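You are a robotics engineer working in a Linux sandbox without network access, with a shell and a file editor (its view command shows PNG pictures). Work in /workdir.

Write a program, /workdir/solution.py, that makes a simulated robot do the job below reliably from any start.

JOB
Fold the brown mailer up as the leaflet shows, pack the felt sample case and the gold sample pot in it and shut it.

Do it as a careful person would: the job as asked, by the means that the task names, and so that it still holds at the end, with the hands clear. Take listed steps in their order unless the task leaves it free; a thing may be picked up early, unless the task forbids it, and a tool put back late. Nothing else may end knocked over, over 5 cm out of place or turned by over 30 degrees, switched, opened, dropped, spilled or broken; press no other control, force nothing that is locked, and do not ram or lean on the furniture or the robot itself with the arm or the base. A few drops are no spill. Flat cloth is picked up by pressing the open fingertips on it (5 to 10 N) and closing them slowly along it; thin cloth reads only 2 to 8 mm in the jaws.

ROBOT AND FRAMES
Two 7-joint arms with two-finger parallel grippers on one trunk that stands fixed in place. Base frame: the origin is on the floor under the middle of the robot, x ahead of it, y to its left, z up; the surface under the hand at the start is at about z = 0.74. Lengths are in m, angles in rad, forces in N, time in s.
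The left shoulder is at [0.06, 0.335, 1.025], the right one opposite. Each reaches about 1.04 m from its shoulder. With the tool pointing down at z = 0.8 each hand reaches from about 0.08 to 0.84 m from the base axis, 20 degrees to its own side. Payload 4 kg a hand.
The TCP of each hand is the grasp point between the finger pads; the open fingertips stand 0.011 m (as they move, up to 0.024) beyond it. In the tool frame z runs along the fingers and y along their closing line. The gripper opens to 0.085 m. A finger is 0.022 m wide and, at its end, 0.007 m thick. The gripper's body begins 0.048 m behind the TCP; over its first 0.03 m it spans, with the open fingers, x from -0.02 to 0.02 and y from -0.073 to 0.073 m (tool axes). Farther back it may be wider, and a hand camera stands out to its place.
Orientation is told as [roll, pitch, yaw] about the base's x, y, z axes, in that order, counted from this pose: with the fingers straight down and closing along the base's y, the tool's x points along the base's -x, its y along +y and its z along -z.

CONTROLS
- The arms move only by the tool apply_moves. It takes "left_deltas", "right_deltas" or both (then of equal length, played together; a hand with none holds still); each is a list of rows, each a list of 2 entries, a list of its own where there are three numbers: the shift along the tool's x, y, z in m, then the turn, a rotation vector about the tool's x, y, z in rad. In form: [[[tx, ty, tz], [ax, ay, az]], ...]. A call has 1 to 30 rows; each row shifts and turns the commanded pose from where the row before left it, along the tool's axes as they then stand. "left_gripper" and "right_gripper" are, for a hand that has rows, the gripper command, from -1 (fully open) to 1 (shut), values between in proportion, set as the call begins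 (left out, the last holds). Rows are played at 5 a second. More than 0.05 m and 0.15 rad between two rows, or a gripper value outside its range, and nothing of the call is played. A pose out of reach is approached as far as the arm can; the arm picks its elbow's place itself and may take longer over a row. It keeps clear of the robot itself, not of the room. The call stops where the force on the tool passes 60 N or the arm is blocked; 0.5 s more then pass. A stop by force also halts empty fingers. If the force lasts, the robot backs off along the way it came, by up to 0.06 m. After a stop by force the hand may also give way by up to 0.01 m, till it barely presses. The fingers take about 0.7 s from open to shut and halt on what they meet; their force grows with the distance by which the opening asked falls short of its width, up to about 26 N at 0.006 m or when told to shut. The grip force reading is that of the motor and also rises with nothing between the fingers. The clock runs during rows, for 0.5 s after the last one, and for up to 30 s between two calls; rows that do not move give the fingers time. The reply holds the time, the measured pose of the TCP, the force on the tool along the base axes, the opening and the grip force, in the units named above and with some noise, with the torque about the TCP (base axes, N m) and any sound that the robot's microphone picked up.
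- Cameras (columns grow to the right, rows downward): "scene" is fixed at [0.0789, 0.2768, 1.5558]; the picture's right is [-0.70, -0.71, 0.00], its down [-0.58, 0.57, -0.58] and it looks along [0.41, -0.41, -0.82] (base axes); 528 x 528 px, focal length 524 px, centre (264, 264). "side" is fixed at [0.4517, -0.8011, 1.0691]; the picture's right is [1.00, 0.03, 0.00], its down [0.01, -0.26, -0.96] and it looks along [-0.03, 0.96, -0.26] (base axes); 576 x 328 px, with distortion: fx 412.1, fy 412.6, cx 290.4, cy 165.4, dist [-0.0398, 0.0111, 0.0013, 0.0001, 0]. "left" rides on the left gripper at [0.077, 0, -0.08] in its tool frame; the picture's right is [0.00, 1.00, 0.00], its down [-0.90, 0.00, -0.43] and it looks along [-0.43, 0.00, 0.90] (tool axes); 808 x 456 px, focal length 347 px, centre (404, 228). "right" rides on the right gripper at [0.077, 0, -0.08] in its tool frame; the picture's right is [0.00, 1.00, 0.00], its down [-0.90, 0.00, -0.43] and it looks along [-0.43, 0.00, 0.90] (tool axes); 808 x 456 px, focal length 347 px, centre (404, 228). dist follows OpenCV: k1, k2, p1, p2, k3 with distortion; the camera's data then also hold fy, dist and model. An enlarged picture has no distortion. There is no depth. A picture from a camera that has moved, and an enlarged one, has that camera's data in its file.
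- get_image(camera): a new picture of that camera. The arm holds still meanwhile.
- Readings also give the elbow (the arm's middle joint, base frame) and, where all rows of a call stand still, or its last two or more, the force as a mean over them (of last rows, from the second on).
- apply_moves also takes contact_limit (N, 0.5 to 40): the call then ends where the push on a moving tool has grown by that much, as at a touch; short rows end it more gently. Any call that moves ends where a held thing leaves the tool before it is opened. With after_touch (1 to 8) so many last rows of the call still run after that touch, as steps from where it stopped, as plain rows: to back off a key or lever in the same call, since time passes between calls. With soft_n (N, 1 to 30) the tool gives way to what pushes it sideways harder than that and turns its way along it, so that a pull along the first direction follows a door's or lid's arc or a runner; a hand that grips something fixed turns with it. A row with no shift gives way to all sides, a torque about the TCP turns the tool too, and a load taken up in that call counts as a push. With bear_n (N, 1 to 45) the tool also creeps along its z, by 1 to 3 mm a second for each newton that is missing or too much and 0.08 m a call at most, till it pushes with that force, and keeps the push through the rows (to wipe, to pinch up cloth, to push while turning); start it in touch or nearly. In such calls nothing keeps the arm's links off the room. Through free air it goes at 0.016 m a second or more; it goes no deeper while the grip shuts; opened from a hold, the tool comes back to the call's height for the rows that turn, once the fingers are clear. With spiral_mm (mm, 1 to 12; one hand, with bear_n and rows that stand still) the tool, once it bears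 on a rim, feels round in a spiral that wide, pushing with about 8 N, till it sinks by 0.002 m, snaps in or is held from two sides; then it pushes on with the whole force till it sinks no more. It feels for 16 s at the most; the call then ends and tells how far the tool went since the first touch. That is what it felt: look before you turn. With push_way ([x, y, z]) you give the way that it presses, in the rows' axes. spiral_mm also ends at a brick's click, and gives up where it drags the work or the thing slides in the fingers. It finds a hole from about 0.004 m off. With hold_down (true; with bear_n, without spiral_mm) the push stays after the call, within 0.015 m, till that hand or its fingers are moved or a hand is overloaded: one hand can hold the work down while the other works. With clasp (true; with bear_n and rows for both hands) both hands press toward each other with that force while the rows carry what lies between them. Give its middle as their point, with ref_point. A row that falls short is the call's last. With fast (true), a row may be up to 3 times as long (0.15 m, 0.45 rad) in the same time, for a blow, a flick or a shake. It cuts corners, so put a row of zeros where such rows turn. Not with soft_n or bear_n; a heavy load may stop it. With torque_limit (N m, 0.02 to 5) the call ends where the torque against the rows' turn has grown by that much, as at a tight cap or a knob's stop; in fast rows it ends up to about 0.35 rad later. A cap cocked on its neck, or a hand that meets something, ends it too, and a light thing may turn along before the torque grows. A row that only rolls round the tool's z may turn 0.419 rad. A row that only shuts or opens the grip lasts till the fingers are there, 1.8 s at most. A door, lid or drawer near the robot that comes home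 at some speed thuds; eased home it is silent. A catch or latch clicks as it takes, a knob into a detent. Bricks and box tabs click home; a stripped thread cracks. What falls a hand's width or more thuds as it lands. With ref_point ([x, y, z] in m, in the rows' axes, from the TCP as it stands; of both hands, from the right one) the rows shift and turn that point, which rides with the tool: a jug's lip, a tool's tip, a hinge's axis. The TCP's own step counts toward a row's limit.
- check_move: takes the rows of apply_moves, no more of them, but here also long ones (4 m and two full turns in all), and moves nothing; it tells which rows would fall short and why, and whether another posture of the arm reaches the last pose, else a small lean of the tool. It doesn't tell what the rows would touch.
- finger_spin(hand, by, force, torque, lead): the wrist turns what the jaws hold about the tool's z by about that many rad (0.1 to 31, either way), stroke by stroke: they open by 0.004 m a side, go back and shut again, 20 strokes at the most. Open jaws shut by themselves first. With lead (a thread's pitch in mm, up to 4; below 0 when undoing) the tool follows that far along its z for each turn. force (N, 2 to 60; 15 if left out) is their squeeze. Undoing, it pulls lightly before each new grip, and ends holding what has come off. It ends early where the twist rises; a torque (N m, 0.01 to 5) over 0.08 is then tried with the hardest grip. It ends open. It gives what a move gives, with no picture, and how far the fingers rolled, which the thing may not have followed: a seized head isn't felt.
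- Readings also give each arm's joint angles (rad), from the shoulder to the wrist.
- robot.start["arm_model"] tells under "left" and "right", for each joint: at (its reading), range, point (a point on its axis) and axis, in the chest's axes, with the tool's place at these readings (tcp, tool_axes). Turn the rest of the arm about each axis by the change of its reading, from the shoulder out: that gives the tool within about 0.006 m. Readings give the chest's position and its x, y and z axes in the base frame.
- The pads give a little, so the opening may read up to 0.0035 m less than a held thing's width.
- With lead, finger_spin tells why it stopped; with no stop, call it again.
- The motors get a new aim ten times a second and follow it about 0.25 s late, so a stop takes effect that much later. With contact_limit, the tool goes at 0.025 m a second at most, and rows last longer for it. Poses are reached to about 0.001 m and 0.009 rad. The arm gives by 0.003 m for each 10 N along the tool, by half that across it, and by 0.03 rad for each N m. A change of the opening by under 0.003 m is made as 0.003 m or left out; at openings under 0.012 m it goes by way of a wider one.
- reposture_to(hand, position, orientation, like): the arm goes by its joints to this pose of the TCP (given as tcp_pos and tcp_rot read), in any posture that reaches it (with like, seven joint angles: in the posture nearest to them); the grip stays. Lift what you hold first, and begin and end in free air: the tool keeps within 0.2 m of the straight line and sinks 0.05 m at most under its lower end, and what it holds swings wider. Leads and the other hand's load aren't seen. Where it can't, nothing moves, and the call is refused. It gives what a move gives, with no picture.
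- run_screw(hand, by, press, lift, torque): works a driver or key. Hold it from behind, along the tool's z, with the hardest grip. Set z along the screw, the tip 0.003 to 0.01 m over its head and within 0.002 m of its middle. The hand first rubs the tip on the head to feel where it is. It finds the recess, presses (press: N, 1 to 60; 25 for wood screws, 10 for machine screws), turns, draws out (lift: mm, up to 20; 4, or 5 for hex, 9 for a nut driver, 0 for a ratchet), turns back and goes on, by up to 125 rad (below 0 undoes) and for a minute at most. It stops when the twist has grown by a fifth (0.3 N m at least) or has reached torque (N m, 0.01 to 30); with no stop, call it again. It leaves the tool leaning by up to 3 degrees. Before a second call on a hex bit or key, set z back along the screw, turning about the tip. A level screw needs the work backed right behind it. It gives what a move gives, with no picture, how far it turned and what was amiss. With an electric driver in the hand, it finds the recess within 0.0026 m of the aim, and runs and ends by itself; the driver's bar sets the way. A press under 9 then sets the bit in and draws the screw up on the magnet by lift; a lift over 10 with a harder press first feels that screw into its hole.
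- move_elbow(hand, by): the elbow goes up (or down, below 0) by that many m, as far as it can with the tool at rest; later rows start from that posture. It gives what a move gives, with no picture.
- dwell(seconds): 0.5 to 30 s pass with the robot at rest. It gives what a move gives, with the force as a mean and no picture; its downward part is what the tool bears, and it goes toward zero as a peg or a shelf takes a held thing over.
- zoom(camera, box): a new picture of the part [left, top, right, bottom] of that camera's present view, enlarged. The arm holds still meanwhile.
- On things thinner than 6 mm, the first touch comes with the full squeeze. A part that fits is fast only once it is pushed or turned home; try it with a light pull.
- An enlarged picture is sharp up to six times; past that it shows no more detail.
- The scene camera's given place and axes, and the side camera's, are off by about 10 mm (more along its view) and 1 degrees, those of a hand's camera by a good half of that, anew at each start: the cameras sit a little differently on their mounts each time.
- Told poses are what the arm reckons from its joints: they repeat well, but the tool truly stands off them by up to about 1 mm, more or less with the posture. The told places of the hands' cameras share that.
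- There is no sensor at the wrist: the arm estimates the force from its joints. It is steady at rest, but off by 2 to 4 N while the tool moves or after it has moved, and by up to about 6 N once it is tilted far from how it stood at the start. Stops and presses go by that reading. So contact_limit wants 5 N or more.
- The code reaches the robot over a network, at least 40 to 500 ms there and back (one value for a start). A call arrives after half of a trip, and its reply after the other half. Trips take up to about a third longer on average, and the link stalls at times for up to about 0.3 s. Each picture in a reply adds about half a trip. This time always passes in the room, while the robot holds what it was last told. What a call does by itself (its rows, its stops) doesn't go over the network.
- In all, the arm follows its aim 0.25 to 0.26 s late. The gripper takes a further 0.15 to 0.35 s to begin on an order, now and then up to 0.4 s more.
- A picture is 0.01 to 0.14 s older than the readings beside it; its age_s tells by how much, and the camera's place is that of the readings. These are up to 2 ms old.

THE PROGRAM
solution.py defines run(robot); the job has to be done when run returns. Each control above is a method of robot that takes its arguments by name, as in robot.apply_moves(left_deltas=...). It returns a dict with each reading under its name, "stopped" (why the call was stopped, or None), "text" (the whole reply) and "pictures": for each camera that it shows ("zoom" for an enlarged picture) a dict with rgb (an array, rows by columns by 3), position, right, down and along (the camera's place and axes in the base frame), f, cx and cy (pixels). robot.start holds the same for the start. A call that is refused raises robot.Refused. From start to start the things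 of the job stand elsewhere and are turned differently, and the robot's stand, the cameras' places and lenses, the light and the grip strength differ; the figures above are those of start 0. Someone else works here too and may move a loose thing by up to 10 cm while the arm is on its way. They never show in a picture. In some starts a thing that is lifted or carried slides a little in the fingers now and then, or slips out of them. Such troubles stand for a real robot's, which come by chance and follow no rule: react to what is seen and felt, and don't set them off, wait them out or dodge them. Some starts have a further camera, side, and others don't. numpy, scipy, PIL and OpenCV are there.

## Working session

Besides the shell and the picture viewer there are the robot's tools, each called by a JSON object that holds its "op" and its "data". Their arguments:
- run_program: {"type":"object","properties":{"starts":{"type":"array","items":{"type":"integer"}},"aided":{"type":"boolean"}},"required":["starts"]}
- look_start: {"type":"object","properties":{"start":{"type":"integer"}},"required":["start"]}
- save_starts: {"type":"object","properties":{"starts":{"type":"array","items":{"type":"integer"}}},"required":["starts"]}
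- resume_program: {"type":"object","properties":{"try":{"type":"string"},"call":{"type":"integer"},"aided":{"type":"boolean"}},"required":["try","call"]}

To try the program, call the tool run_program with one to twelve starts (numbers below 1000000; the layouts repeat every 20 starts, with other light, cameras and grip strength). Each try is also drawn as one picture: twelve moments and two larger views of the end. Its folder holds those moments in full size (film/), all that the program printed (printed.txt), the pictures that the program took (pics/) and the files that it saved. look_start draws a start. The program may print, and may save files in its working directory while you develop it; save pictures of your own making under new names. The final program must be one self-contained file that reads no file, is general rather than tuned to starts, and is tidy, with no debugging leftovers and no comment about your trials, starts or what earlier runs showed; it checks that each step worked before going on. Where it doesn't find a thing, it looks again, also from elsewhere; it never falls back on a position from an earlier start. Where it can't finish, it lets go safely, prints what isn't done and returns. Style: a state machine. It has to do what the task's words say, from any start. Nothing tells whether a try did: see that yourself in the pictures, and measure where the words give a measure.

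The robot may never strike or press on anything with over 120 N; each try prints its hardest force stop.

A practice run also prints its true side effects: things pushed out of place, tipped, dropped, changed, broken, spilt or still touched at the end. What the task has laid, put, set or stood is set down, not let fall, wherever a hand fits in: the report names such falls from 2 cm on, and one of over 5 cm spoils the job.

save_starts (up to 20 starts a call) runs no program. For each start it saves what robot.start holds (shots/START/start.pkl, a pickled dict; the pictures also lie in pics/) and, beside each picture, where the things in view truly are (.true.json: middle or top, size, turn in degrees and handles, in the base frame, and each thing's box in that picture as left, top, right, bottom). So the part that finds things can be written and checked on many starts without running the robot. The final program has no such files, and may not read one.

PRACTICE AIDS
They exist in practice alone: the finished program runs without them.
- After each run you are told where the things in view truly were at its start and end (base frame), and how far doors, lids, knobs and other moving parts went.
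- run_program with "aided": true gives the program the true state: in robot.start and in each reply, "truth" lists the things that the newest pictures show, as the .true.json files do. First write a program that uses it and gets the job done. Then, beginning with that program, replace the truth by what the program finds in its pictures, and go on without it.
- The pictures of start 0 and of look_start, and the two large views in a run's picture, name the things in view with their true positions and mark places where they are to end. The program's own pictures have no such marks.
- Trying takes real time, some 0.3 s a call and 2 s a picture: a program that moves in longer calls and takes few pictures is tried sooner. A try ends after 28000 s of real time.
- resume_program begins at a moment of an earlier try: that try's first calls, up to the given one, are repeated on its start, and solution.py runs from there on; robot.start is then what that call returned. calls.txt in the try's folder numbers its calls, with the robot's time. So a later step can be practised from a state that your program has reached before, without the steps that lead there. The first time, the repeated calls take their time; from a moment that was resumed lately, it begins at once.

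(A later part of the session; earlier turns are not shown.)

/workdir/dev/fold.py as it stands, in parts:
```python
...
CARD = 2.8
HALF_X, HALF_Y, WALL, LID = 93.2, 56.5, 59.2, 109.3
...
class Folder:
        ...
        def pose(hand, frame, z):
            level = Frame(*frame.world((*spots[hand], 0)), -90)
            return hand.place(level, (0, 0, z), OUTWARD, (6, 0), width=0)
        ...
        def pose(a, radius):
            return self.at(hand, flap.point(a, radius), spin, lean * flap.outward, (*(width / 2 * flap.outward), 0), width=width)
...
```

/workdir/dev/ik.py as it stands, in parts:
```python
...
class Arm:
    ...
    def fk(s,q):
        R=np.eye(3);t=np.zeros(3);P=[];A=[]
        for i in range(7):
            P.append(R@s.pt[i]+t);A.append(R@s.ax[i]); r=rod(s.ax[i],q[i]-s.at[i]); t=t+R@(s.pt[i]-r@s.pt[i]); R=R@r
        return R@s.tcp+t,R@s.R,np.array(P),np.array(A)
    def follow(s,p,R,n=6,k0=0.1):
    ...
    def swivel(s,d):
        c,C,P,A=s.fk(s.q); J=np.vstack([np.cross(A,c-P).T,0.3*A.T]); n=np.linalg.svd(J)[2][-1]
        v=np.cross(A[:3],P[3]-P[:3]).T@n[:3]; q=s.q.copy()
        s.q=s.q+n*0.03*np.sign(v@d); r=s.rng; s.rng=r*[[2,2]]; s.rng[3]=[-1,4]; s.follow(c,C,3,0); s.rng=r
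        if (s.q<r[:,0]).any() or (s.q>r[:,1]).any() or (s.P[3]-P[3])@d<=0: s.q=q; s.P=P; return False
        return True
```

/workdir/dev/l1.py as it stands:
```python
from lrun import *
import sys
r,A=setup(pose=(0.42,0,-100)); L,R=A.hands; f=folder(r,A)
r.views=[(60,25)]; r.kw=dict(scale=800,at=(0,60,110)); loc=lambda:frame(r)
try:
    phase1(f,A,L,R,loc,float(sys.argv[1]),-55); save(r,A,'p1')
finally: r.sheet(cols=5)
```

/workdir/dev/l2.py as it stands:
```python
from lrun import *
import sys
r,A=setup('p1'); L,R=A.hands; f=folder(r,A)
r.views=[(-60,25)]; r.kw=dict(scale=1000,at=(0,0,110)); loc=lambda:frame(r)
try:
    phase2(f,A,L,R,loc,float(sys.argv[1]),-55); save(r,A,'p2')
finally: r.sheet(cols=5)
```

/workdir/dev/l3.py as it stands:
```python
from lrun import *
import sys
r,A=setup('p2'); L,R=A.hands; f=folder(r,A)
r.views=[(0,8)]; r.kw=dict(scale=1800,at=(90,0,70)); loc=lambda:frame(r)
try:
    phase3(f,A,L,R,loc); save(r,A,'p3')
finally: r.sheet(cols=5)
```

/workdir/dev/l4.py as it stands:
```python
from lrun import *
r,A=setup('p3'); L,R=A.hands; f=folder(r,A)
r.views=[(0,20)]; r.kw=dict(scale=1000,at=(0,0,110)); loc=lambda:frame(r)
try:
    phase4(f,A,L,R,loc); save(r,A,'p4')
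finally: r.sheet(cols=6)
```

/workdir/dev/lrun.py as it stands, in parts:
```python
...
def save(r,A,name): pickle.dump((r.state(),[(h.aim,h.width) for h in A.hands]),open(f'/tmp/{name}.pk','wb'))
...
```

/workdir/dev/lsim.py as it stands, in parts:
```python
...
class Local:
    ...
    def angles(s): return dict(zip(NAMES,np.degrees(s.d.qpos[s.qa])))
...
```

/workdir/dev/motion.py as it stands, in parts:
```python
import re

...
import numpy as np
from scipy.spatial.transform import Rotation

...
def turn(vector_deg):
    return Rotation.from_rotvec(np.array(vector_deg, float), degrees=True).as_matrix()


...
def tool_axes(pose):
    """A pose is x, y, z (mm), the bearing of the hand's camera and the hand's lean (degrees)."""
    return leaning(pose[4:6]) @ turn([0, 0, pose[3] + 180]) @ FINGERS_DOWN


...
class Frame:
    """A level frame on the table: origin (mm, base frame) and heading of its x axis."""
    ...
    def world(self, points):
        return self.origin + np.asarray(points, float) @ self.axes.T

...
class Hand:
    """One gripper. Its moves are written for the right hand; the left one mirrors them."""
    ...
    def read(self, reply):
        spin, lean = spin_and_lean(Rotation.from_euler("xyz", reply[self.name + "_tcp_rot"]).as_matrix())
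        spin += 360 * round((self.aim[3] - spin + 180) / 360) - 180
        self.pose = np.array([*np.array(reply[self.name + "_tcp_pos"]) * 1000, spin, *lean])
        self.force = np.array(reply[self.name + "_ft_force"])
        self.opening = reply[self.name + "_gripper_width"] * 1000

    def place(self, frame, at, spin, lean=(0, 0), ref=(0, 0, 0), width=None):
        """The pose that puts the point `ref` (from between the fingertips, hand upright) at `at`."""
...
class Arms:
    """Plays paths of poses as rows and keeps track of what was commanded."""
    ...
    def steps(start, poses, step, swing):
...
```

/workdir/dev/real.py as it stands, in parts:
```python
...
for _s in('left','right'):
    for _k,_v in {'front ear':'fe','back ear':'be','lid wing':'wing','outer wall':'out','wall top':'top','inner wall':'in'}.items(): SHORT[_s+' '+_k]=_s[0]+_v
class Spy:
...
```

```bash
cd /workdir && cat dev/l1.py dev/l2.py dev/l3.py dev/l4.py | grep -v "^from\|^r.views\|^finally\|^try"; cat > dev/k4.py <<'E'
import sys; sys.path.insert(0,'dev')
from ik import *; from motion import *
exec(open('dev/fold.py').read())
L=Hand('left')
def go(A,p0,p1):
    for q in Arms.steps(p0,[p1],45,7.5): e=A.follow(q[:3]/1000,tool_axes(q))
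    return e
def sweep(p):
    A=Arm('left'); c,C,_,_=A.fk(A.q); go(A,np.r_[c*1000,-180,0,0],p); out=[(A.P[3][1]*1000,*A.q[[2,4,5,6]])]
    while A.swivel(np.array([0,-1,0.3])): pass
    out.append((A.P[3][1]*1000,*A.q[[2,4,5,6]])); return np.round(out,2).tolist()
for x in(425,460):
  F=Frame(x,-55,740,-90)
  for spin in(-90,-105,-120):
    print(x,spin,'hold',sweep(L.place(F,(25,-10,3),spin,(12,-3),width=0)))
    print(x,spin,'press',sweep(L.place(F,(-88.5,28,62),spin,(50,-14),(7,0,-1),width=0)))
E
python3 dev/k4.py
```

```text
import sys
r,A=setup(pose=(0.42,0,-100)); L,R=A.hands; f=folder(r,A)
    phase1(f,A,L,R,loc,float(sys.argv[1]),-55); save(r,A,'p1')
import sys
r,A=setup('p1'); L,R=A.hands; f=folder(r,A)
    phase2(f,A,L,R,loc,float(sys.argv[1]),-55); save(r,A,'p2')
import sys
r,A=setup('p2'); L,R=A.hands; f=folder(r,A)
    phase3(f,A,L,R,loc); save(r,A,'p3')
r,A=setup('p3'); L,R=A.hands; f=folder(r,A)
    phase4(f,A,L,R,loc); save(r,A,'p4')
425 -90 hold [[224.04, -0.5, 0.59, 0.43, 1.91], [115.03, 0.25, -0.69, 0.46, 3.05]]
425 -90 press [[285.06, -0.67, 0.35, -0.4, 2.38], [-69.98, 1.32, 0.85, -1.63, 0.77]]
425 -105 hold [[216.93, -0.46, 0.51, 0.41, 1.71], [65.39, 0.57, -1.02, 0.62, 3.05]]
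425 -105 press [[294.59, -0.72, 0.26, -0.38, 2.23], [-69.59, 1.31, 0.85, -1.63, 0.51]]
425 -120 hold [[210.14, -0.41, 0.43, 0.4, 1.52], [-71.67, 1.44, -1.55, 1.39, 3.03]]
425 -120 press [[303.47, -0.77, 0.17, -0.37, 2.08], [-70.94, 1.33, 0.85, -1.64, 0.23]]
460 -90 hold [[235.77, -0.54, 0.57, 0.5, 1.99], [115.28, 0.26, -0.66, 0.53, 3.04]]
460 -90 press [[307.83, -0.73, 0.37, -0.28, 2.41], [-64.78, 1.32, 0.86, -1.63, 0.73]]
460 -105 hold [[228.09, -0.49, 0.5, 0.48, 1.79], [60.14, 0.61, -1.0, 0.7, 3.05]]
460 -105 press [[314.74, -0.77, 0.28, -0.27, 2.27], [-64.51, 1.32, 0.86, -1.62, 0.47]]
460 -120 hold [[220.64, -0.44, 0.42, 0.47, 1.59], [-67.17, 1.43, -1.54, 1.4, 3.02]]
460 -120 press [[321.11, -0.8, 0.18, -0.27, 2.12], [-64.23, 1.32, 0.86, -1.62, 0.21]]
```

```bash
cd /workdir && python3 - <<'E'
import pickle,numpy as np,cv2
from PIL import Image
D=pickle.load(open('runs/036_start19/views.pkl','rb'))
ims=[cv2.resize(d[2]['rgb'],(505,285),interpolation=cv2.INTER_AREA) for d in D[2:8]]
row=[]
for s in(0,2,15):
  D=pickle.load(open(f'runs/036_start{s}/views.pkl','rb'))
  for d in D[8:]:
    p=d[2]; t=[t for t in d[3] if d[0] in t['name']][0]; v=np.array(t['centre'])-p['position']; z=v@p['along']; u,w=int(v@p['right']/z*p['f']+404),int(v@p['down']/z*p['f']+228)
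    row.append(cv2.resize(p['rgb'][w-84:w+84,u-84:u+84],(252,252),interpolation=cv2.INTER_CUBIC))
r=np.pad(np.hstack(row),((0,0),(0,3),(0,0)))
Image.fromarray(np.vstack([np.hstack(ims[0::2]),np.hstack(ims[1::2]),r])).save('t.png')
E
```

```text
(no output)
```

View /workdir/t.png

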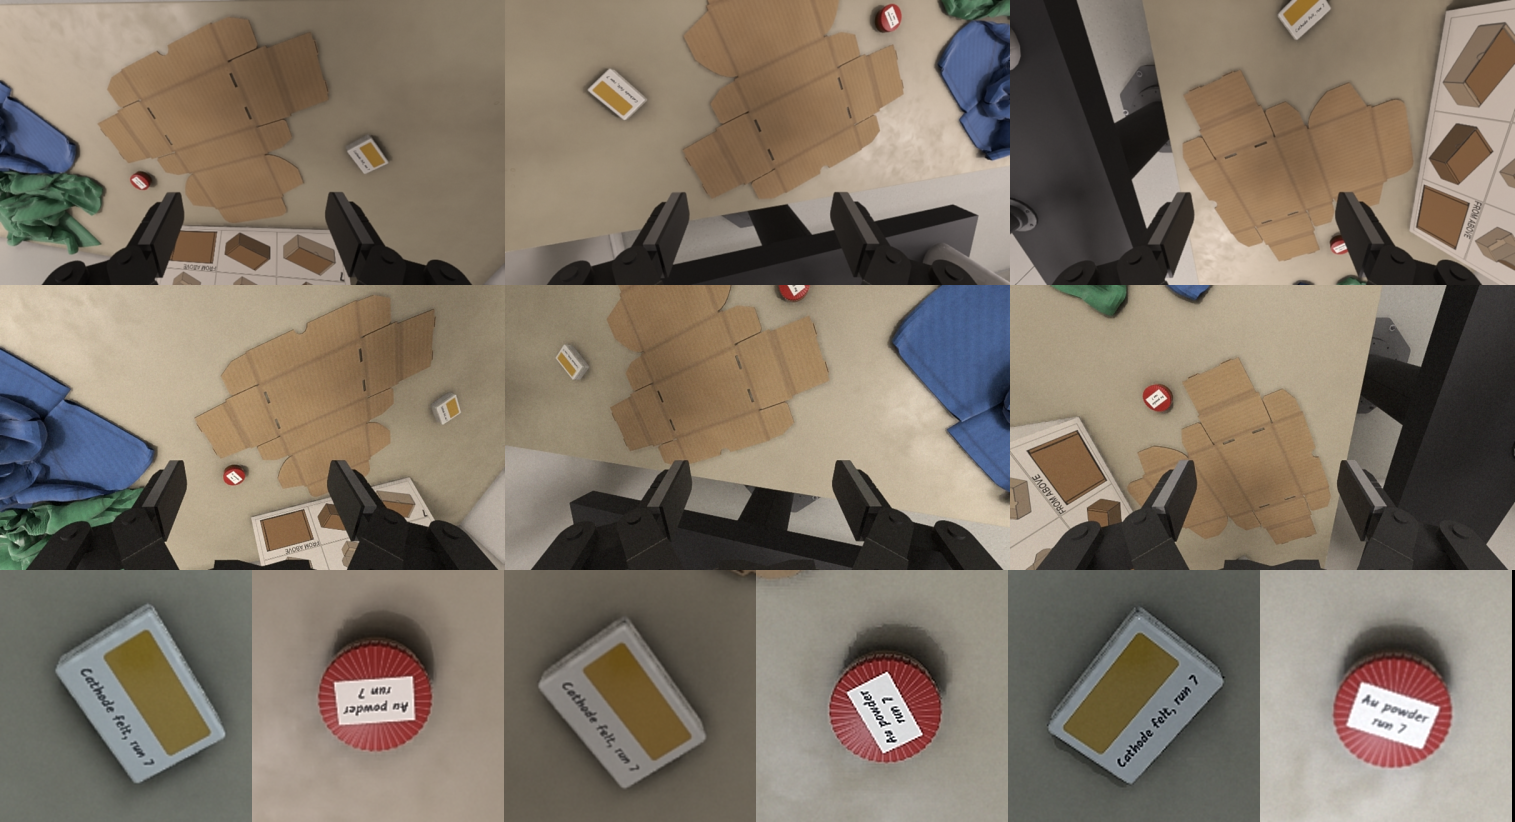

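```bash
cd /workdir && python3 - <<'E'
import pickle,numpy as np,cv2
for s in(0,1,2,3,7,15,19):
  D=pickle.load(open(f'runs/036_start{s}/views.pkl','rb')); o={'left':[],'right':[]}
  for d in D:
    a=cv2.GaussianBlur(d[2]['rgb'].astype('f4'),(0,0),1.0); l=np.log(a+4); c=l[...,0]-0.5*(l[...,1]+l[...,2]); ok=l.mean(2)>np.log(40)
    h,e=np.histogram(c[ok],np.arange(-.5,.9,.01)); h=cv2.GaussianBlur(h.astype('f4'),(0,0),2).ravel(); i=np.argmax(h[:-20]*h[20:]); k=ok&(abs(c-e[i+20])<.06)
    o[d[1]].append('%.2f/%d'%(np.median(c[k]),np.median(a[k][:,0])))
    if d[0] in('case','pot'):
        p=d[2]; t=[t for t in d[3] if d[0] in t['name']][0]; v=np.array(t['centre'])+[0,0,.008]-p['position']; z=v@p['along']; u,w=int(v@p['right']/z*p['f']+404),int(v@p['down']/z*p['f']+228)
        C=np.dstack([c-np.median(c[k]),l[...,0]-l[...,1]-np.median((l[...,0]-l[...,1])[k]),l[...,1]-l[...,2]-np.median((l[...,1]-l[...,2])[k])])[w-50:w+50,u-50:u+50].reshape(-1,3); m=C[:,0]>0.2
        o[d[1]].append(str(np.percentile(C[m],50,0).round(2)))
  print(s,'L',*o['left'],'\n   R',*o['right'])
E
```

```text
0 L 0.20/118 0.20/134 0.20/130 0.20/128 0.17/122 [0.27 0.08 0.38] 
   R 0.37/139 0.36/149 0.37/128 0.36/147 0.37/120 [ 0.52  0.63 -0.23]
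1 L 0.33/109 0.32/140 0.33/126 0.33/125 0.33/111 [0.25 0.04 0.42] 
   R 0.30/116 0.30/129 0.29/143 0.29/133 0.30/115 [ 0.51  0.62 -0.24]
2 L 0.33/119 0.33/130 0.33/125 0.33/127 0.33/109 [0.23 0.04 0.38] 
   R 0.28/135 0.28/123 0.28/127 0.28/125 0.28/123 [ 0.56  0.66 -0.23]
3 L 0.28/100 0.27/111 0.28/106 0.27/111 0.28/96 [0.25 0.04 0.41] 
   R 0.32/108 0.32/99 0.32/95 0.32/104 0.32/108 [ 0.51  0.63 -0.24]
7 L 0.38/162 0.38/161 0.38/167 0.37/179 0.38/158 [0.24 0.04 0.41] 
   R 0.32/156 0.32/152 0.32/151 0.31/154 0.32/147 [ 0.5   0.61 -0.22]
15 L 0.21/119 0.21/107 0.21/109 0.20/119 0.21/94 [0.24 0.04 0.41] 
   R 0.27/143 0.27/149 0.27/152 0.27/155 0.27/106 [ 0.48  0.61 -0.24]
19 L 0.38/139 0.38/135 0.38/142 0.38/146 0.39/119 [0.25 0.03 0.42] 
   R 0.38/143 0.37/155 0.37/143 0.37/151 0.37/139 [ 0.52  0.63 -0.23]
```

```bash
cd /workdir && cat > dev/sight.py <<'E'


# ---------------------------------------------------------------- seeing

def box(x0, x1, y0, y1):
    return [(x0, y0), (x1, y0), (x1, y1), (x0, y1)]


def blank_panels():
    """name -> parent, a point and the direction of the crease between them, outline when flat."""
    ear = np.array([(90, 59.5), (138, 59.5), (141.5, 62.5), (141.5, 96.3), (117.5, 110.6), (90, 112.8)])
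    wing = [(82.1, 118), (88, 118), (100, 123), (117, 139), (133, 163), (133, 200), (82.1, 218.5)]
    tuck = [(80, 225), (80, 258), (74, 272), (60, 277.5), (-60, 277.5), (-74, 272), (-80, 258), (-80, 225)]
    panels = {"base": (None, (0, 0), (1, 0), box(-HALF_X, HALF_X, -HALF_Y, HALF_Y)),
              "front": ("base", (0, -HALF_Y), (-1, 0), box(-90, 90, -115.1, -HALF_Y)),
              "back": ("base", (0, HALF_Y), (1, 0), box(-90, 90, HALF_Y, 115.7)),
              "lid": ("back", (0, 115.7), (1, 0), box(-84.5, 84.5, 115.7, 225)),
              "tuck": ("lid", (0, 225), (1, 0), tuck)}
    for side, k in ("right ", 1), ("left ", -1):
        for name, parent, crease, outline in (
                ("front ear", "front", 90, ear * (1, -1)), ("back ear", "back", 90, ear), ("wing", "lid", 82.1, wing),
                ("outer", "base", HALF_X, box(HALF_X, 152.3, -57.3, 57.3)),
                ("top", side + "outer", 152.3, box(152.3, 159.1, -53, 53)),
                ("inner", side + "top", 159.1, box(159.1, 216.3, -53, 53)),
                ("front tab", side + "inner", 216.3, box(210, 218.5, -41, -19)),
                ("back tab", side + "inner", 216.3, box(210, 218.5, 19, 41))):
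            panels[side + name] = parent, (k * crease, 0), (0, -k), np.array(outline) * (k, 1)
    return panels


PANELS = blank_panels()


def slabs(angles):
    """The corners of each panel, both faces, when the creases stand at these angles."""
    placed, corners = {None: (np.eye(3), np.zeros(3))}, []
    for name, (parent, point, axis, outline) in PANELS.items():
        axes, shift = placed[parent]
        if angles.get(name):
            point, fold = np.array([*point, CARD / 2]), turn(angles[name] * np.array([*axis, 0]))
            axes, shift = axes @ fold, shift + axes @ (point - fold @ point)
        placed[name] = axes, shift
        corners.append(np.array([(x, y, z) for z in (0, CARD) for x, y in outline]) @ axes.T + shift)
    return corners


def sample(image, pixels, outside=np.nan):
    flat = np.float32(pixels).reshape(-1, pixels.shape[-2], 2)
    return cv2.remap(image, flat[..., 0], flat[..., 1], cv2.INTER_LINEAR, borderValue=outside).reshape(pixels.shape[:-1])


class Camera:
    """What is learnt about a hand's camera: how it sits on its mount and how it shows brown card."""

    def __init__(self):
        self.mount, self.card = np.zeros(6), None

    def learn_card(self, views):
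        """Card and table fill most of the pictures, and the card is browner by a known step."""
        tints = np.concatenate([view.tint[::3, ::3][view.lit[::3, ::3]] for view in views])
        brown = tints @ [1, 0.5]
        counts, levels = np.histogram(brown, np.arange(-0.5, 0.9, 0.01))
        counts = cv2.GaussianBlur(np.float32(counts), (0, 0), 2).ravel()
        step = round(CARD_STEP / 0.01)
        level = levels[step + np.argmax(counts[step:] * counts[:-step])]
        self.card = np.median(tints[abs(brown - level) < 0.06], 0)


class View:
    """A picture from a hand's camera."""

    def __init__(self, picture, camera):
        self.camera, self.rgb = camera, picture["rgb"]
        self.position = np.array(picture["position"]) * 1000
        self.axes = np.array([picture["right"], picture["down"], picture["along"]])
        self.focal = np.array([picture["f"], picture.get("fy", picture["f"])])
        self.centre = np.array([picture["cx"], picture["cy"]]) - 0.5
        if "dist" in picture:
            lens = np.vstack([np.c_[np.diag(self.focal), self.centre], [0, 0, 1]])
            self.rgb = cv2.undistort(self.rgb, lens, np.array(picture["dist"], float))
        logs = np.log(cv2.GaussianBlur(np.float32(self.rgb), (0, 0), 1.0) + 4)
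        self.light, self.tint = logs.mean(2), logs[..., :2] - logs[..., 1:]
        self.lit = self.light > np.percentile(self.light, 70) - DARK

    @cached_property
    def card(self):
        """1 on card, 0 on the table."""
        return np.float32(1 + (self.tint - self.camera.card) @ [1, 0.5] / CARD_STEP)

    @cached_property
    def evidence(self):
        """1 on card, -1 on the table, 0 where something else hides both."""
        known = self.lit & (self.card > -0.5) & (self.card < 1.9)
        return np.float32(np.clip(2 * self.card - 1, -1, 1) * known)

    def eye(self, mount=None):
        mount = self.camera.mount if mount is None else mount
        return self.position + mount[:3] @ self.axes, turn(mount[3:]).T @ self.axes

    def project(self, points, mount=None):
        position, axes = self.eye(mount)
        seen = (points - position) @ axes.T
        return seen[..., :2] / np.maximum(seen[..., 2:], 20) * self.focal + self.centre

    def cast(self, pixels, height):
        """Where the rays through these pixels come down to this height over the table."""
        position, axes = self.eye()
        rays = np.c_[(pixels - self.centre) / self.focal, np.ones(len(pixels))] @ axes
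        return (position + rays * (TABLE + height - position[2]) / np.minimum(rays[:, 2:], -0.05))[:, :2]

    def silhouette(self, solids):
        mask = np.zeros(self.light.shape, np.uint8)
        for corners in solids:
            cv2.fillConvexPoly(mask, cv2.convexHull(np.int32(self.project(corners) * 8)), 1, shift=3)
        return mask

    def rim(self, solids):
        """Points on the solids' joint outline: two corners and the share of the second, and the normal."""
        mask, first, rows = np.float32(self.silhouette(solids)), 0, []
        for corners in solids:
            pixels = self.project(corners)
            hull = cv2.convexHull(np.float32(pixels), returnPoints=False).ravel()
            for a, b in zip(hull, np.roll(hull, -1)):
                count = int(np.linalg.norm(corners[a] - corners[b]) / 6)
                along = (pixels[b] - pixels[a]) / (np.linalg.norm(pixels[b] - pixels[a]) + 1e-9)
                rows += [(first + a, first + b, (k + 0.5) / count, along[1], -along[0]) for k in range(count)]
            first += len(corners)
        rows = np.array(rows)
        pixels = self.project(between_corners(np.vstack(solids), rows))
        beyond = sample(mask, pixels[:, None] + np.array([2.5, 4, 6])[:, None] * rows[:, None, 3:])
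        free = (beyond < 0.1).all(1)
        return rows[free], pixels[free]

    def edges(self, pixels, normals, reach):
        """How far along each normal the card gives way to the table; nan where it doesn't."""
        offsets = np.arange(-reach - 5, reach + 6)
        lines = pixels[:, None] + offsets[:, None] * normals[:, None]
        card = np.lib.stride_tricks.sliding_window_view(sample(self.card, lines), 11, 1)
        lit = np.lib.stride_tricks.sliding_window_view(sample(np.float32(self.lit), lines), 11, 1)
        inner, outer = card[..., :3].mean(2), card[..., -3:].mean(2)
        step = (abs(inner - 1.15) < 0.5) & (abs(outer) < 0.45) & (lit[..., -3:].min(2) > 0.5)
        with np.errstate(invalid="ignore", divide="ignore"):
            shift = np.clip((card - outer[..., None]) / (inner - outer)[..., None], 0, 1).sum(2) - 5.5
        cost = np.where(step & (abs(shift) < 1), abs(shift) + abs(offsets[5:-5]), np.inf)
        best, each = cost.argmin(1), np.arange(len(pixels))
        return np.where(np.isfinite(cost[each, best]), offsets[5:-5][best] + shift[each, best], np.nan)


def between_corners(corners, rows):
    share = rows[:, 2:3]
    return corners[rows[:, 0].astype(int)] * (1 - share) + corners[rows[:, 1].astype(int)] * share


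def solids_at(pose, angles):
    frame = Frame(pose[0], pose[1], TABLE, pose[2])
    return [frame.world(corners) for corners in slabs(angles)]


def search(views, angles, middle, reach):
    """The pose (x, y, yaw), within reach of the middle one, at which the mailer covers most card."""
    spots = []
    for corners in slabs(angles):
        face = corners[len(corners) // 2:]
        if np.ptp(face, axis=0).sum() > 100:
            spots += [face.mean(0), *(0.93 * face + 0.07 * face.mean(0)), *(0.47 * (face + np.roll(face, 1, 0)) + 0.06 * face.mean(0))]
    spots = np.array(spots)
    for step in (20, 20, 8), (5, 5, 2):
        axes = [m + s * np.arange(-round(r / s), round(r / s) + 1) for m, r, s in zip(middle, reach, step)]
        shifts = np.array([(x, y, TABLE) for x in axes[0] for y in axes[1]])
        scores = [sum(sample(v.evidence, v.project(shifts[:, None] + spots @ turn([0, 0, yaw]).T), 0).sum(1) for v in views)
                  for yaw in axes[2]]
        best = np.unravel_index(np.argmax(scores), np.shape(scores))
        middle, reach = np.array([*shifts[best[1], :2], axes[2][best[0]]]), step
    return middle


class Fit:
    """Lays the mailer's outline on the pictures' edges. Loose creases and the mounts may be fitted too."""

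    def __init__(self, views, pose, angles, loose, cameras=()):
        def unpack(v):
            mounts = v[3 + len(loose):].reshape(-1, 6)
            return {**angles, **dict(zip(loose, v[3:]))}, dict(zip(cameras, mounts))

        def misses(v):
            creases, mounts = unpack(v)
            corners = np.vstack(solids_at(v, creases))
            return np.concatenate([(view.project(between_corners(corners, rows), mounts.get(view.camera)) * rows[:, 3:]).sum(1) - found
                                   for view, rows, found in matches])

        def costs(v):
            miss = misses(v)
            return np.r_[np.sign(miss) * scale * np.sqrt(np.log1p((miss / scale) ** 2)), (v - prior) / spread]

        prior = np.array([*pose, *(angles[name] for name in loose), *np.zeros(6 * len(cameras))], float)
        spread = np.array([50, 50, 20, *loose.values(), *MOUNT_SPREAD * len(cameras)])
        values = prior.copy()
        for reach, scale in ((24, 8), (16, 5))[:2 * bool(cameras)] + ((12, 4), (6, 2), (3, 1), (3, 1)):
            solids, matches = solids_at(values, unpack(values)[0]), []
            for view in views:
                rows, pixels = view.rim(solids)
                offset = view.edges(pixels, rows[:, 3:], reach) if len(rows) else np.zeros(0)
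                good = np.isfinite(offset)
                matches.append((view, rows[good], ((pixels * rows[:, 3:]).sum(1) + offset)[good]))
            result = least_squares(costs, values, x_scale=np.minimum(spread, 5), max_nfev=12, ftol=1e-4)
            values = result.x
            self.angles, mounts = unpack(values)
            for camera, mount in mounts.items():
                camera.mount = mount
        self.pose, self.points = values[:3], len(misses(values))
        self.error = np.sqrt(np.mean(misses(values) ** 2)) if self.points else np.inf
        self.doubt = np.sqrt(np.diag(np.linalg.inv(result.jac.T @ result.jac)))[:3]
        self.matches = matches
        masks = [cv2.erode(view.silhouette(solids_at(values, self.angles)), np.ones((5, 5))) > 0 for view in views]
        seen = np.concatenate([view.evidence[mask] for view, mask in zip(views, masks)])
        self.bare = np.sum(seen < -0.5) / max(np.sum(abs(seen) > 0.5), 1)


TABLE, CARD_STEP, DARK = 740.0, 0.205, 0.9
MOUNT_SPREAD = [6, 6, 10, 0.7, 0.7, 0.7]
E
sed -i 's/^import re$/import re\nfrom functools import cached_property/; s/^from scipy.spatial.transform import Rotation$/from scipy.optimize import least_squares\nfrom scipy.spatial.transform import Rotation/' dev/motion.py
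cat > dev/s1.py <<'E'
import pickle,sys,time; from PIL import Image
for f in('motion','fold','sight'): exec(open(f'dev/{f}.py').read())
TP=np.load('dev/true_poses.npy')
def load(s):
    D=pickle.load(open(f'runs/036_start{s}/views.pkl','rb')); C={'left':Camera(),'right':Camera()}
    V=[View(d[2],C[d[1]]) for d in D]
    for c in C.values(): c.learn_card([v for v in V[:8] if v.camera is c])
    return D,C,V
if __name__=='__main__':
  for s in(0,1,2,3,7,15,19):
    D,C,V=load(s); t=time.time(); p=search(V[2:8],{},(450,20,0),(160,240,180)); t1=time.time()
    F=Fit(V[:8],p,{},{},list(C.values())); T=TP[s]*[1000,1000,180/np.pi]
    print(s,(p-T).round(),(F.pose-T).round(2),F.points,'err %.2f bare %.3f'%(F.error,F.bare),F.doubt.round(2),*[c.mount.round(1) for c in C.values()],'%.1f %.1f'%(t1-t,time.time()-t1))
    print('   single',*[(Fit([v],F.pose+[3,3,1],{},{}).pose-T).round(1) for v in V[:8]])
E
python3 dev/s1.py
```

```text
0 [ 87.  56. 257.] [ 69.01  52.03 258.34] 331 err 2.20 bare 0.116 [0.28 0.21 0.1 ] [20.9 23.1 -0.7  1.6 -2.2  0.5] [ -6.9  11.6 -18.3   0.4   0.7  -0.2] 1.9 1.1
   single [ 71.   50.9 267.3] [ 68.   51.4 258.7] [ 68.   54.9 258.8] [ 70.7  53.8 264.6] [ 72.9  51.6 258.1] [ 72.7  53.  262. ] [ 66.7  50.7 259. ] [ 79.9  52.5 255.6]
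1 [ 83.  -7. 121.] [ 82.21 -20.97 114.02] 239 err 2.34 bare 0.139 [0.27 0.29 0.14] [ -1.3 -11.    7.2  -1.4  -0.1   0.1] [ 8.9 -1.5 14.1 -0.4 -0.9  0.7] 2.1 1.6
   single [ 82.9 -19.5 115.2] [ 82.3 -24.8 115.9] [ 82.9 -21.8 113.9] [ 81.4 -21.  112.4] [ 82.  -22.8 113.1] [ 89.4 -16.3 113.8] [ 82.4 -30.5 113.6] [ 81.4 -21.1 112.8]
2 [ 77.  25. 238.] [ 82.5   29.95 243.05] 243 err 2.24 bare 0.121 [0.26 0.26 0.13] [-3.  -5.4 12.7 -0.2  1.1 -1.2] [-11.3 -25.4 -16.8  -3.5   0.9  -2.9] 1.7 1.2
   single [ 83.3  33.8 244.7] [ 82.9  23.  245.5] [ 80.4  34.6 245.8] [100.3  26.5 241.3] [ 77.4  36.7 245.4] [ 84.5  32.4 243.3] [ 83.9  32.5 245. ] [ 89.1  31.9 245.2]
3 [ 32.  89. 243.] [ 32.53  88.09 245.55] 299 err 2.02 bare 0.110 [0.4  0.17 0.12] [-6.4  1.   0.4 -0.2  1.2 -1.6] [34.6 14.7 -2.5  2.8 -2.  -1.8] 1.8 1.1
   single [ 37.1  90.3 245.3] [ 30.4  88.6 249.9] [ 36.5  90.1 244.9] [ 34.   88.9 248.4] [ 41.7  91.5 244.4] [ 31.6  87.8 247.5] [ 43.6  92.1 244. ] [ 35.3  87.9 244.6]
7 [ 65. -29. 124.] [ 45.42 -24.34 121.81] 264 err 2.09 bare 0.089 [0.29 0.27 0.12] [ 1.6 -2.1 17.3  0.7 -0.3  3.2] [  2.5 -13.9  22.2  -0.9  -0.7   2.9] 2.0 1.4
   single [ 44.1 -24.3 119.3] [ 44.1 -22.6 121. ] [ 44.2 -25.6 121.4] [ 41.4 -24.6 120.7] [ 34.2 -17.1 118.8] [ 38.2 -21.5 119.9] [ 43.5 -15.  121.9] [ 38.2 -22.6 120.1]
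15 [ 30.  82. 102.] [23.53 79.04 94.07] 338 err 1.88 bare 0.068 [0.26 0.21 0.16] [-12.9   2.8 -28.5  -0.5   2.2  -1.3] [-50.4   9.5  -1.5   1.4   3.9   0.8] 1.9 1.4
   single [20.8 78.1 94.4] [23.2 84.8 93.2] [24.8 78.6 94.3] [22.  78.9 91.6] [23.5 79.1 94.2] [28.8 81.1 96. ] [26.8 77.2 94.8] [37.2 79.7 91.8]
19 [ 92.  -8. 103.] [101.8    3.84 105.64] 280 err 2.13 bare 0.148 [0.26 0.29 0.12] [ 12.5 -19.7 -10.3  -3.   -0.6  -2.9] [ -4.  -11.4 -26.3  -2.4   0.3   1.8] 2.1 1.3
   single [103.1  10.  108.4] [101.6   7.1 107.3] [ 96.1  -2.8 102.9] [103.    4.7 105.4] [106.   -2.4 104.1] [101.7   4.8 105.9] [105.5   8.5 107.5] [104.7   1.7 104.3]
```

```bash
cd /workdir && python3 - <<'E'
s=open('dev/sight.py').read()
a=s.index('def search('); b=s.index('class Fit')
s=s[:a]+'''def search(views, angles, middle, reach):
    """The pose (x, y, yaw), within reach of the middle one, at which the mailer covers most card."""
    spots = []
    for corners in slabs(angles):
        face = corners[len(corners) // 2:]
        for a, b in zip(face, np.roll(face, 1, 0)):
            count = int(np.linalg.norm(b - a) / 22)
            spots += [0.94 * (a + (b - a) * (k + 0.5) / count) + 0.06 * face.mean(0) for k in range(count)]
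    spots = np.array(spots)
    for step in (15, 15, 6), (5, 5, 2):
        axes = [m + s * np.arange(-round(r / s), round(r / s) + 1) for m, r, s in zip(middle, reach, step)]
        shifts = np.array([(x, y, TABLE) for x in axes[0] for y in axes[1]])
        scores = []
        for yaw in axes[2]:
            points = np.float32(shifts[:, None] + spots @ turn([0, 0, yaw]).T)
            votes = np.array([sample(view.evidence, view.project(points), 0) for view in views])
            scores.append((votes.sum(0) / (abs(votes).sum(0) + 0.5)).sum(1))
        best = np.unravel_index(np.argmax(scores), np.shape(scores))
        middle, reach = np.array([*shifts[best[1], :2], axes[2][best[0]]]), step
    return middle


'''+s[b:]
open('dev/sight.py','w').write(s)
E
python3 dev/s1.py | cut -c1-200; python3 -c "
import numpy as np; print((np.load('dev/true_poses.npy')*[1000,1000,57.3]).round()[:4])"
```

```text
0 [ 2. -4.  1.] [ 0.23 -0.09 -0.29] 1462 err 0.90 bare 0.004 [0.07 0.07 0.03] [-4.2  2.1  3.7  0.5 -0.5  0.3] [-0.1  3.  -3.4  0.6  0.4 -0.1] 5.2 0.8
   single [ 0.3  0.7 -0.2] [ 0.7 -0.4 -0.4] [ 0.4  0.3 -0.3] [-0.2 -0.2 -0.3] [ 0.5  0.2 -0.3] [-0.1 -0.3 -0.2] [-0.  -0.  -0.4] [ 0.1 -0.4 -0.3]
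1 [ 3. -2.  1.] [ 0.61 -0.03 -0.15] 1482 err 0.85 bare 0.002 [0.07 0.07 0.03] [ 0.3 -4.6  0.6 -0.4 -0.5  0.6] [ 0.5 -0.5 -4.9 -0.4 -0.1 -0.1] 5.1 0.9
   single [ 0.6  0.6 -0.2] [ 0.6 -0.6  0.3] [ 0.4  0.4 -0.2] [ 0.7 -0.5 -0.3] [ 0.7  0.5 -0.2] [ 0.4 -0.4 -0.3] [ 0.5  0.1 -0.1] [ 0.7 -0.4 -0.2]
2 [ 2.  5. -0.] [ 0.54  0.46 -0.02] 1568 err 0.87 bare 0.003 [0.06 0.07 0.03] [ 2.  -3.5 -4.8 -0.2  0.2 -0.1] [ 2.1 -2.7 -5.8  0.2 -0.7 -0.3] 5.8 0.9
   single [0.8 0.6 0. ] [0.6 0.4 0.1] [0.8 0.8 0. ] [ 0.4  0.5 -0.1] [ 0.7  0.5 -0. ] [ 0.3  0.2 -0. ] [ 0.3  0.6 -0.1] [ 0.6  0.2 -0.1]
3 [-3. 14. -1.] [-0.11  0.23 -0.05] 1670 err 0.89 bare 0.002 [0.06 0.07 0.03] [-2.4 -1.  -8.4 -0.4  0.2  0.1] [-7.8 -2.9 17.2  0.1  0.1 -0.3] 4.9 0.9
   single [ 0.3  0.9 -0.2] [ 0.3 -0.  -0.1] [-0.6  0.5 -0.1] [-0.  -0.5 -0.1] [-0.7  1.1 -0.1] [-0.  -0.6 -0. ] [-0.4  1.  -0.2] [-0.  -0.2  0.1]
7 [-0.  1.  0.] [0.46 0.77 0.1 ] 1465 err 0.97 bare 0.004 [0.06 0.08 0.03] [-2.3 -2.4 -7.3 -0.2  0.3 -0.4] [ 0.8 -5.6  1.9 -0.3 -0.3  1. ] 4.5 0.8
   single [1.1 0.9 0.1] [ 1.   0.5 -0.2] [-0.   1.6  0.1] [ 0.6  0.1 -0. ] [0.3 1.4 0.3] [0.6 0.3 0. ] [0.1 1.6 0.2] [0.2 0.4 0.1]
15 [-5.  2.  0.] [0.01 0.29 0.22] 1346 err 0.87 bare 0.005 [0.1  0.06 0.04] [-1.6 -2.2  3.1 -0.5  0.4  0.2] [-2.6 -3.4  6.6  0.4  0.2  0.5] 4.6 0.8
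   single [ 0.7 -0.1  0.4] [-0.   0.1  0.2] [-0.2  0.5  0.4] [-0.2  0.   0.2] [-0.7  0.4  0.2] [ 0.7 -0.1  0.2] [-0.2  0.4  0.2] [0.3 0.7 0.2]
19 [ 2. 12. -1.] [0.35 0.04 0.04] 1617 err 0.76 bare 0.004 [0.06 0.06 0.03] [ -2.   -7.  -17.5   0.    0.2   0. ] [ -3.8   2.3 -26.9  -0.4   0.3  -0.1] 3.8 0.8
   single [ 0.7 -0.1 -0. ] [ 0.5 -0.2  0. ] [-0.   0.2  0.1] [0.3 0.2 0. ] [ 0.3  0.  -0. ] [ 0.6 -0.1  0. ] [ 0.3 -0.1 -0.1] [0.3 0.2 0.2]
[[ 378.  -91.  -81.]
 [ 432.   22.  -53.]
 [ 383.   50. -116.]
 [ 463.    6.  -63.]]
```

```bash
cd /workdir && sed -i 's/MOUNT_SPREAD = \[6, 6, 10,/MOUNT_SPREAD = [6, 6, 16,/' dev/sight.py && cat > dev/s2.py <<'E'
exec(open('dev/s1.py').read().split("if __name__")[0])
k=4; xs=np.arange(-20,230,1/k); ys=np.arange(290,-125,-1/k); X,Y=np.meshgrid(xs,ys); acc=np.zeros(X.shape); n=acc+1e-6; cal={}
for s in(0,1,2,3,7,15,19):
    D,C,V=load(s); T=TP[s]*[1000,1000,180/np.pi]; F=Fit(V[:8],T,{},{},list(C.values())); cal[s]=({h:(c.mount,c.card) for h,c in C.items()},F.pose)
    fr=Frame(*F.pose[:2],740,F.pose[2])
    for v in V[:8]:
      for sg in(1,-1):
        p=v.project(fr.world(np.dstack([sg*X,Y,X*0+2.0]))); c=sample(v.card,p); ok=np.isfinite(c)&(sample(np.float32(v.lit),p,0)>.9)&(c>-.5)&(c<1.6)
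        acc+=np.where(ok,c,0); n+=ok
pickle.dump(cal,open('/tmp/cal.pk','wb'))
im=cv2.cvtColor(np.clip(acc/n*180+30,0,255).astype('uint8'),cv2.COLOR_GRAY2RGB)
for nm,(_,_,_,o) in PANELS.items(): cv2.polylines(im,[np.int32([((x+20)*k,(290-y)*k) for x,y in o])],True,(255,0,0),1)
for g in range(-20,231,10): im[:12 if g%50 else 30,min((g+20)*k,999)]=(0,255,0)
for g in range(-120,290,10): im[(290-g)*k,:12 if g%50 else 30]=(0,255,0)
Image.fromarray(np.rot90(im)).save('t.png')
E
python3 dev/s2.py
```

```text
(no output)
```

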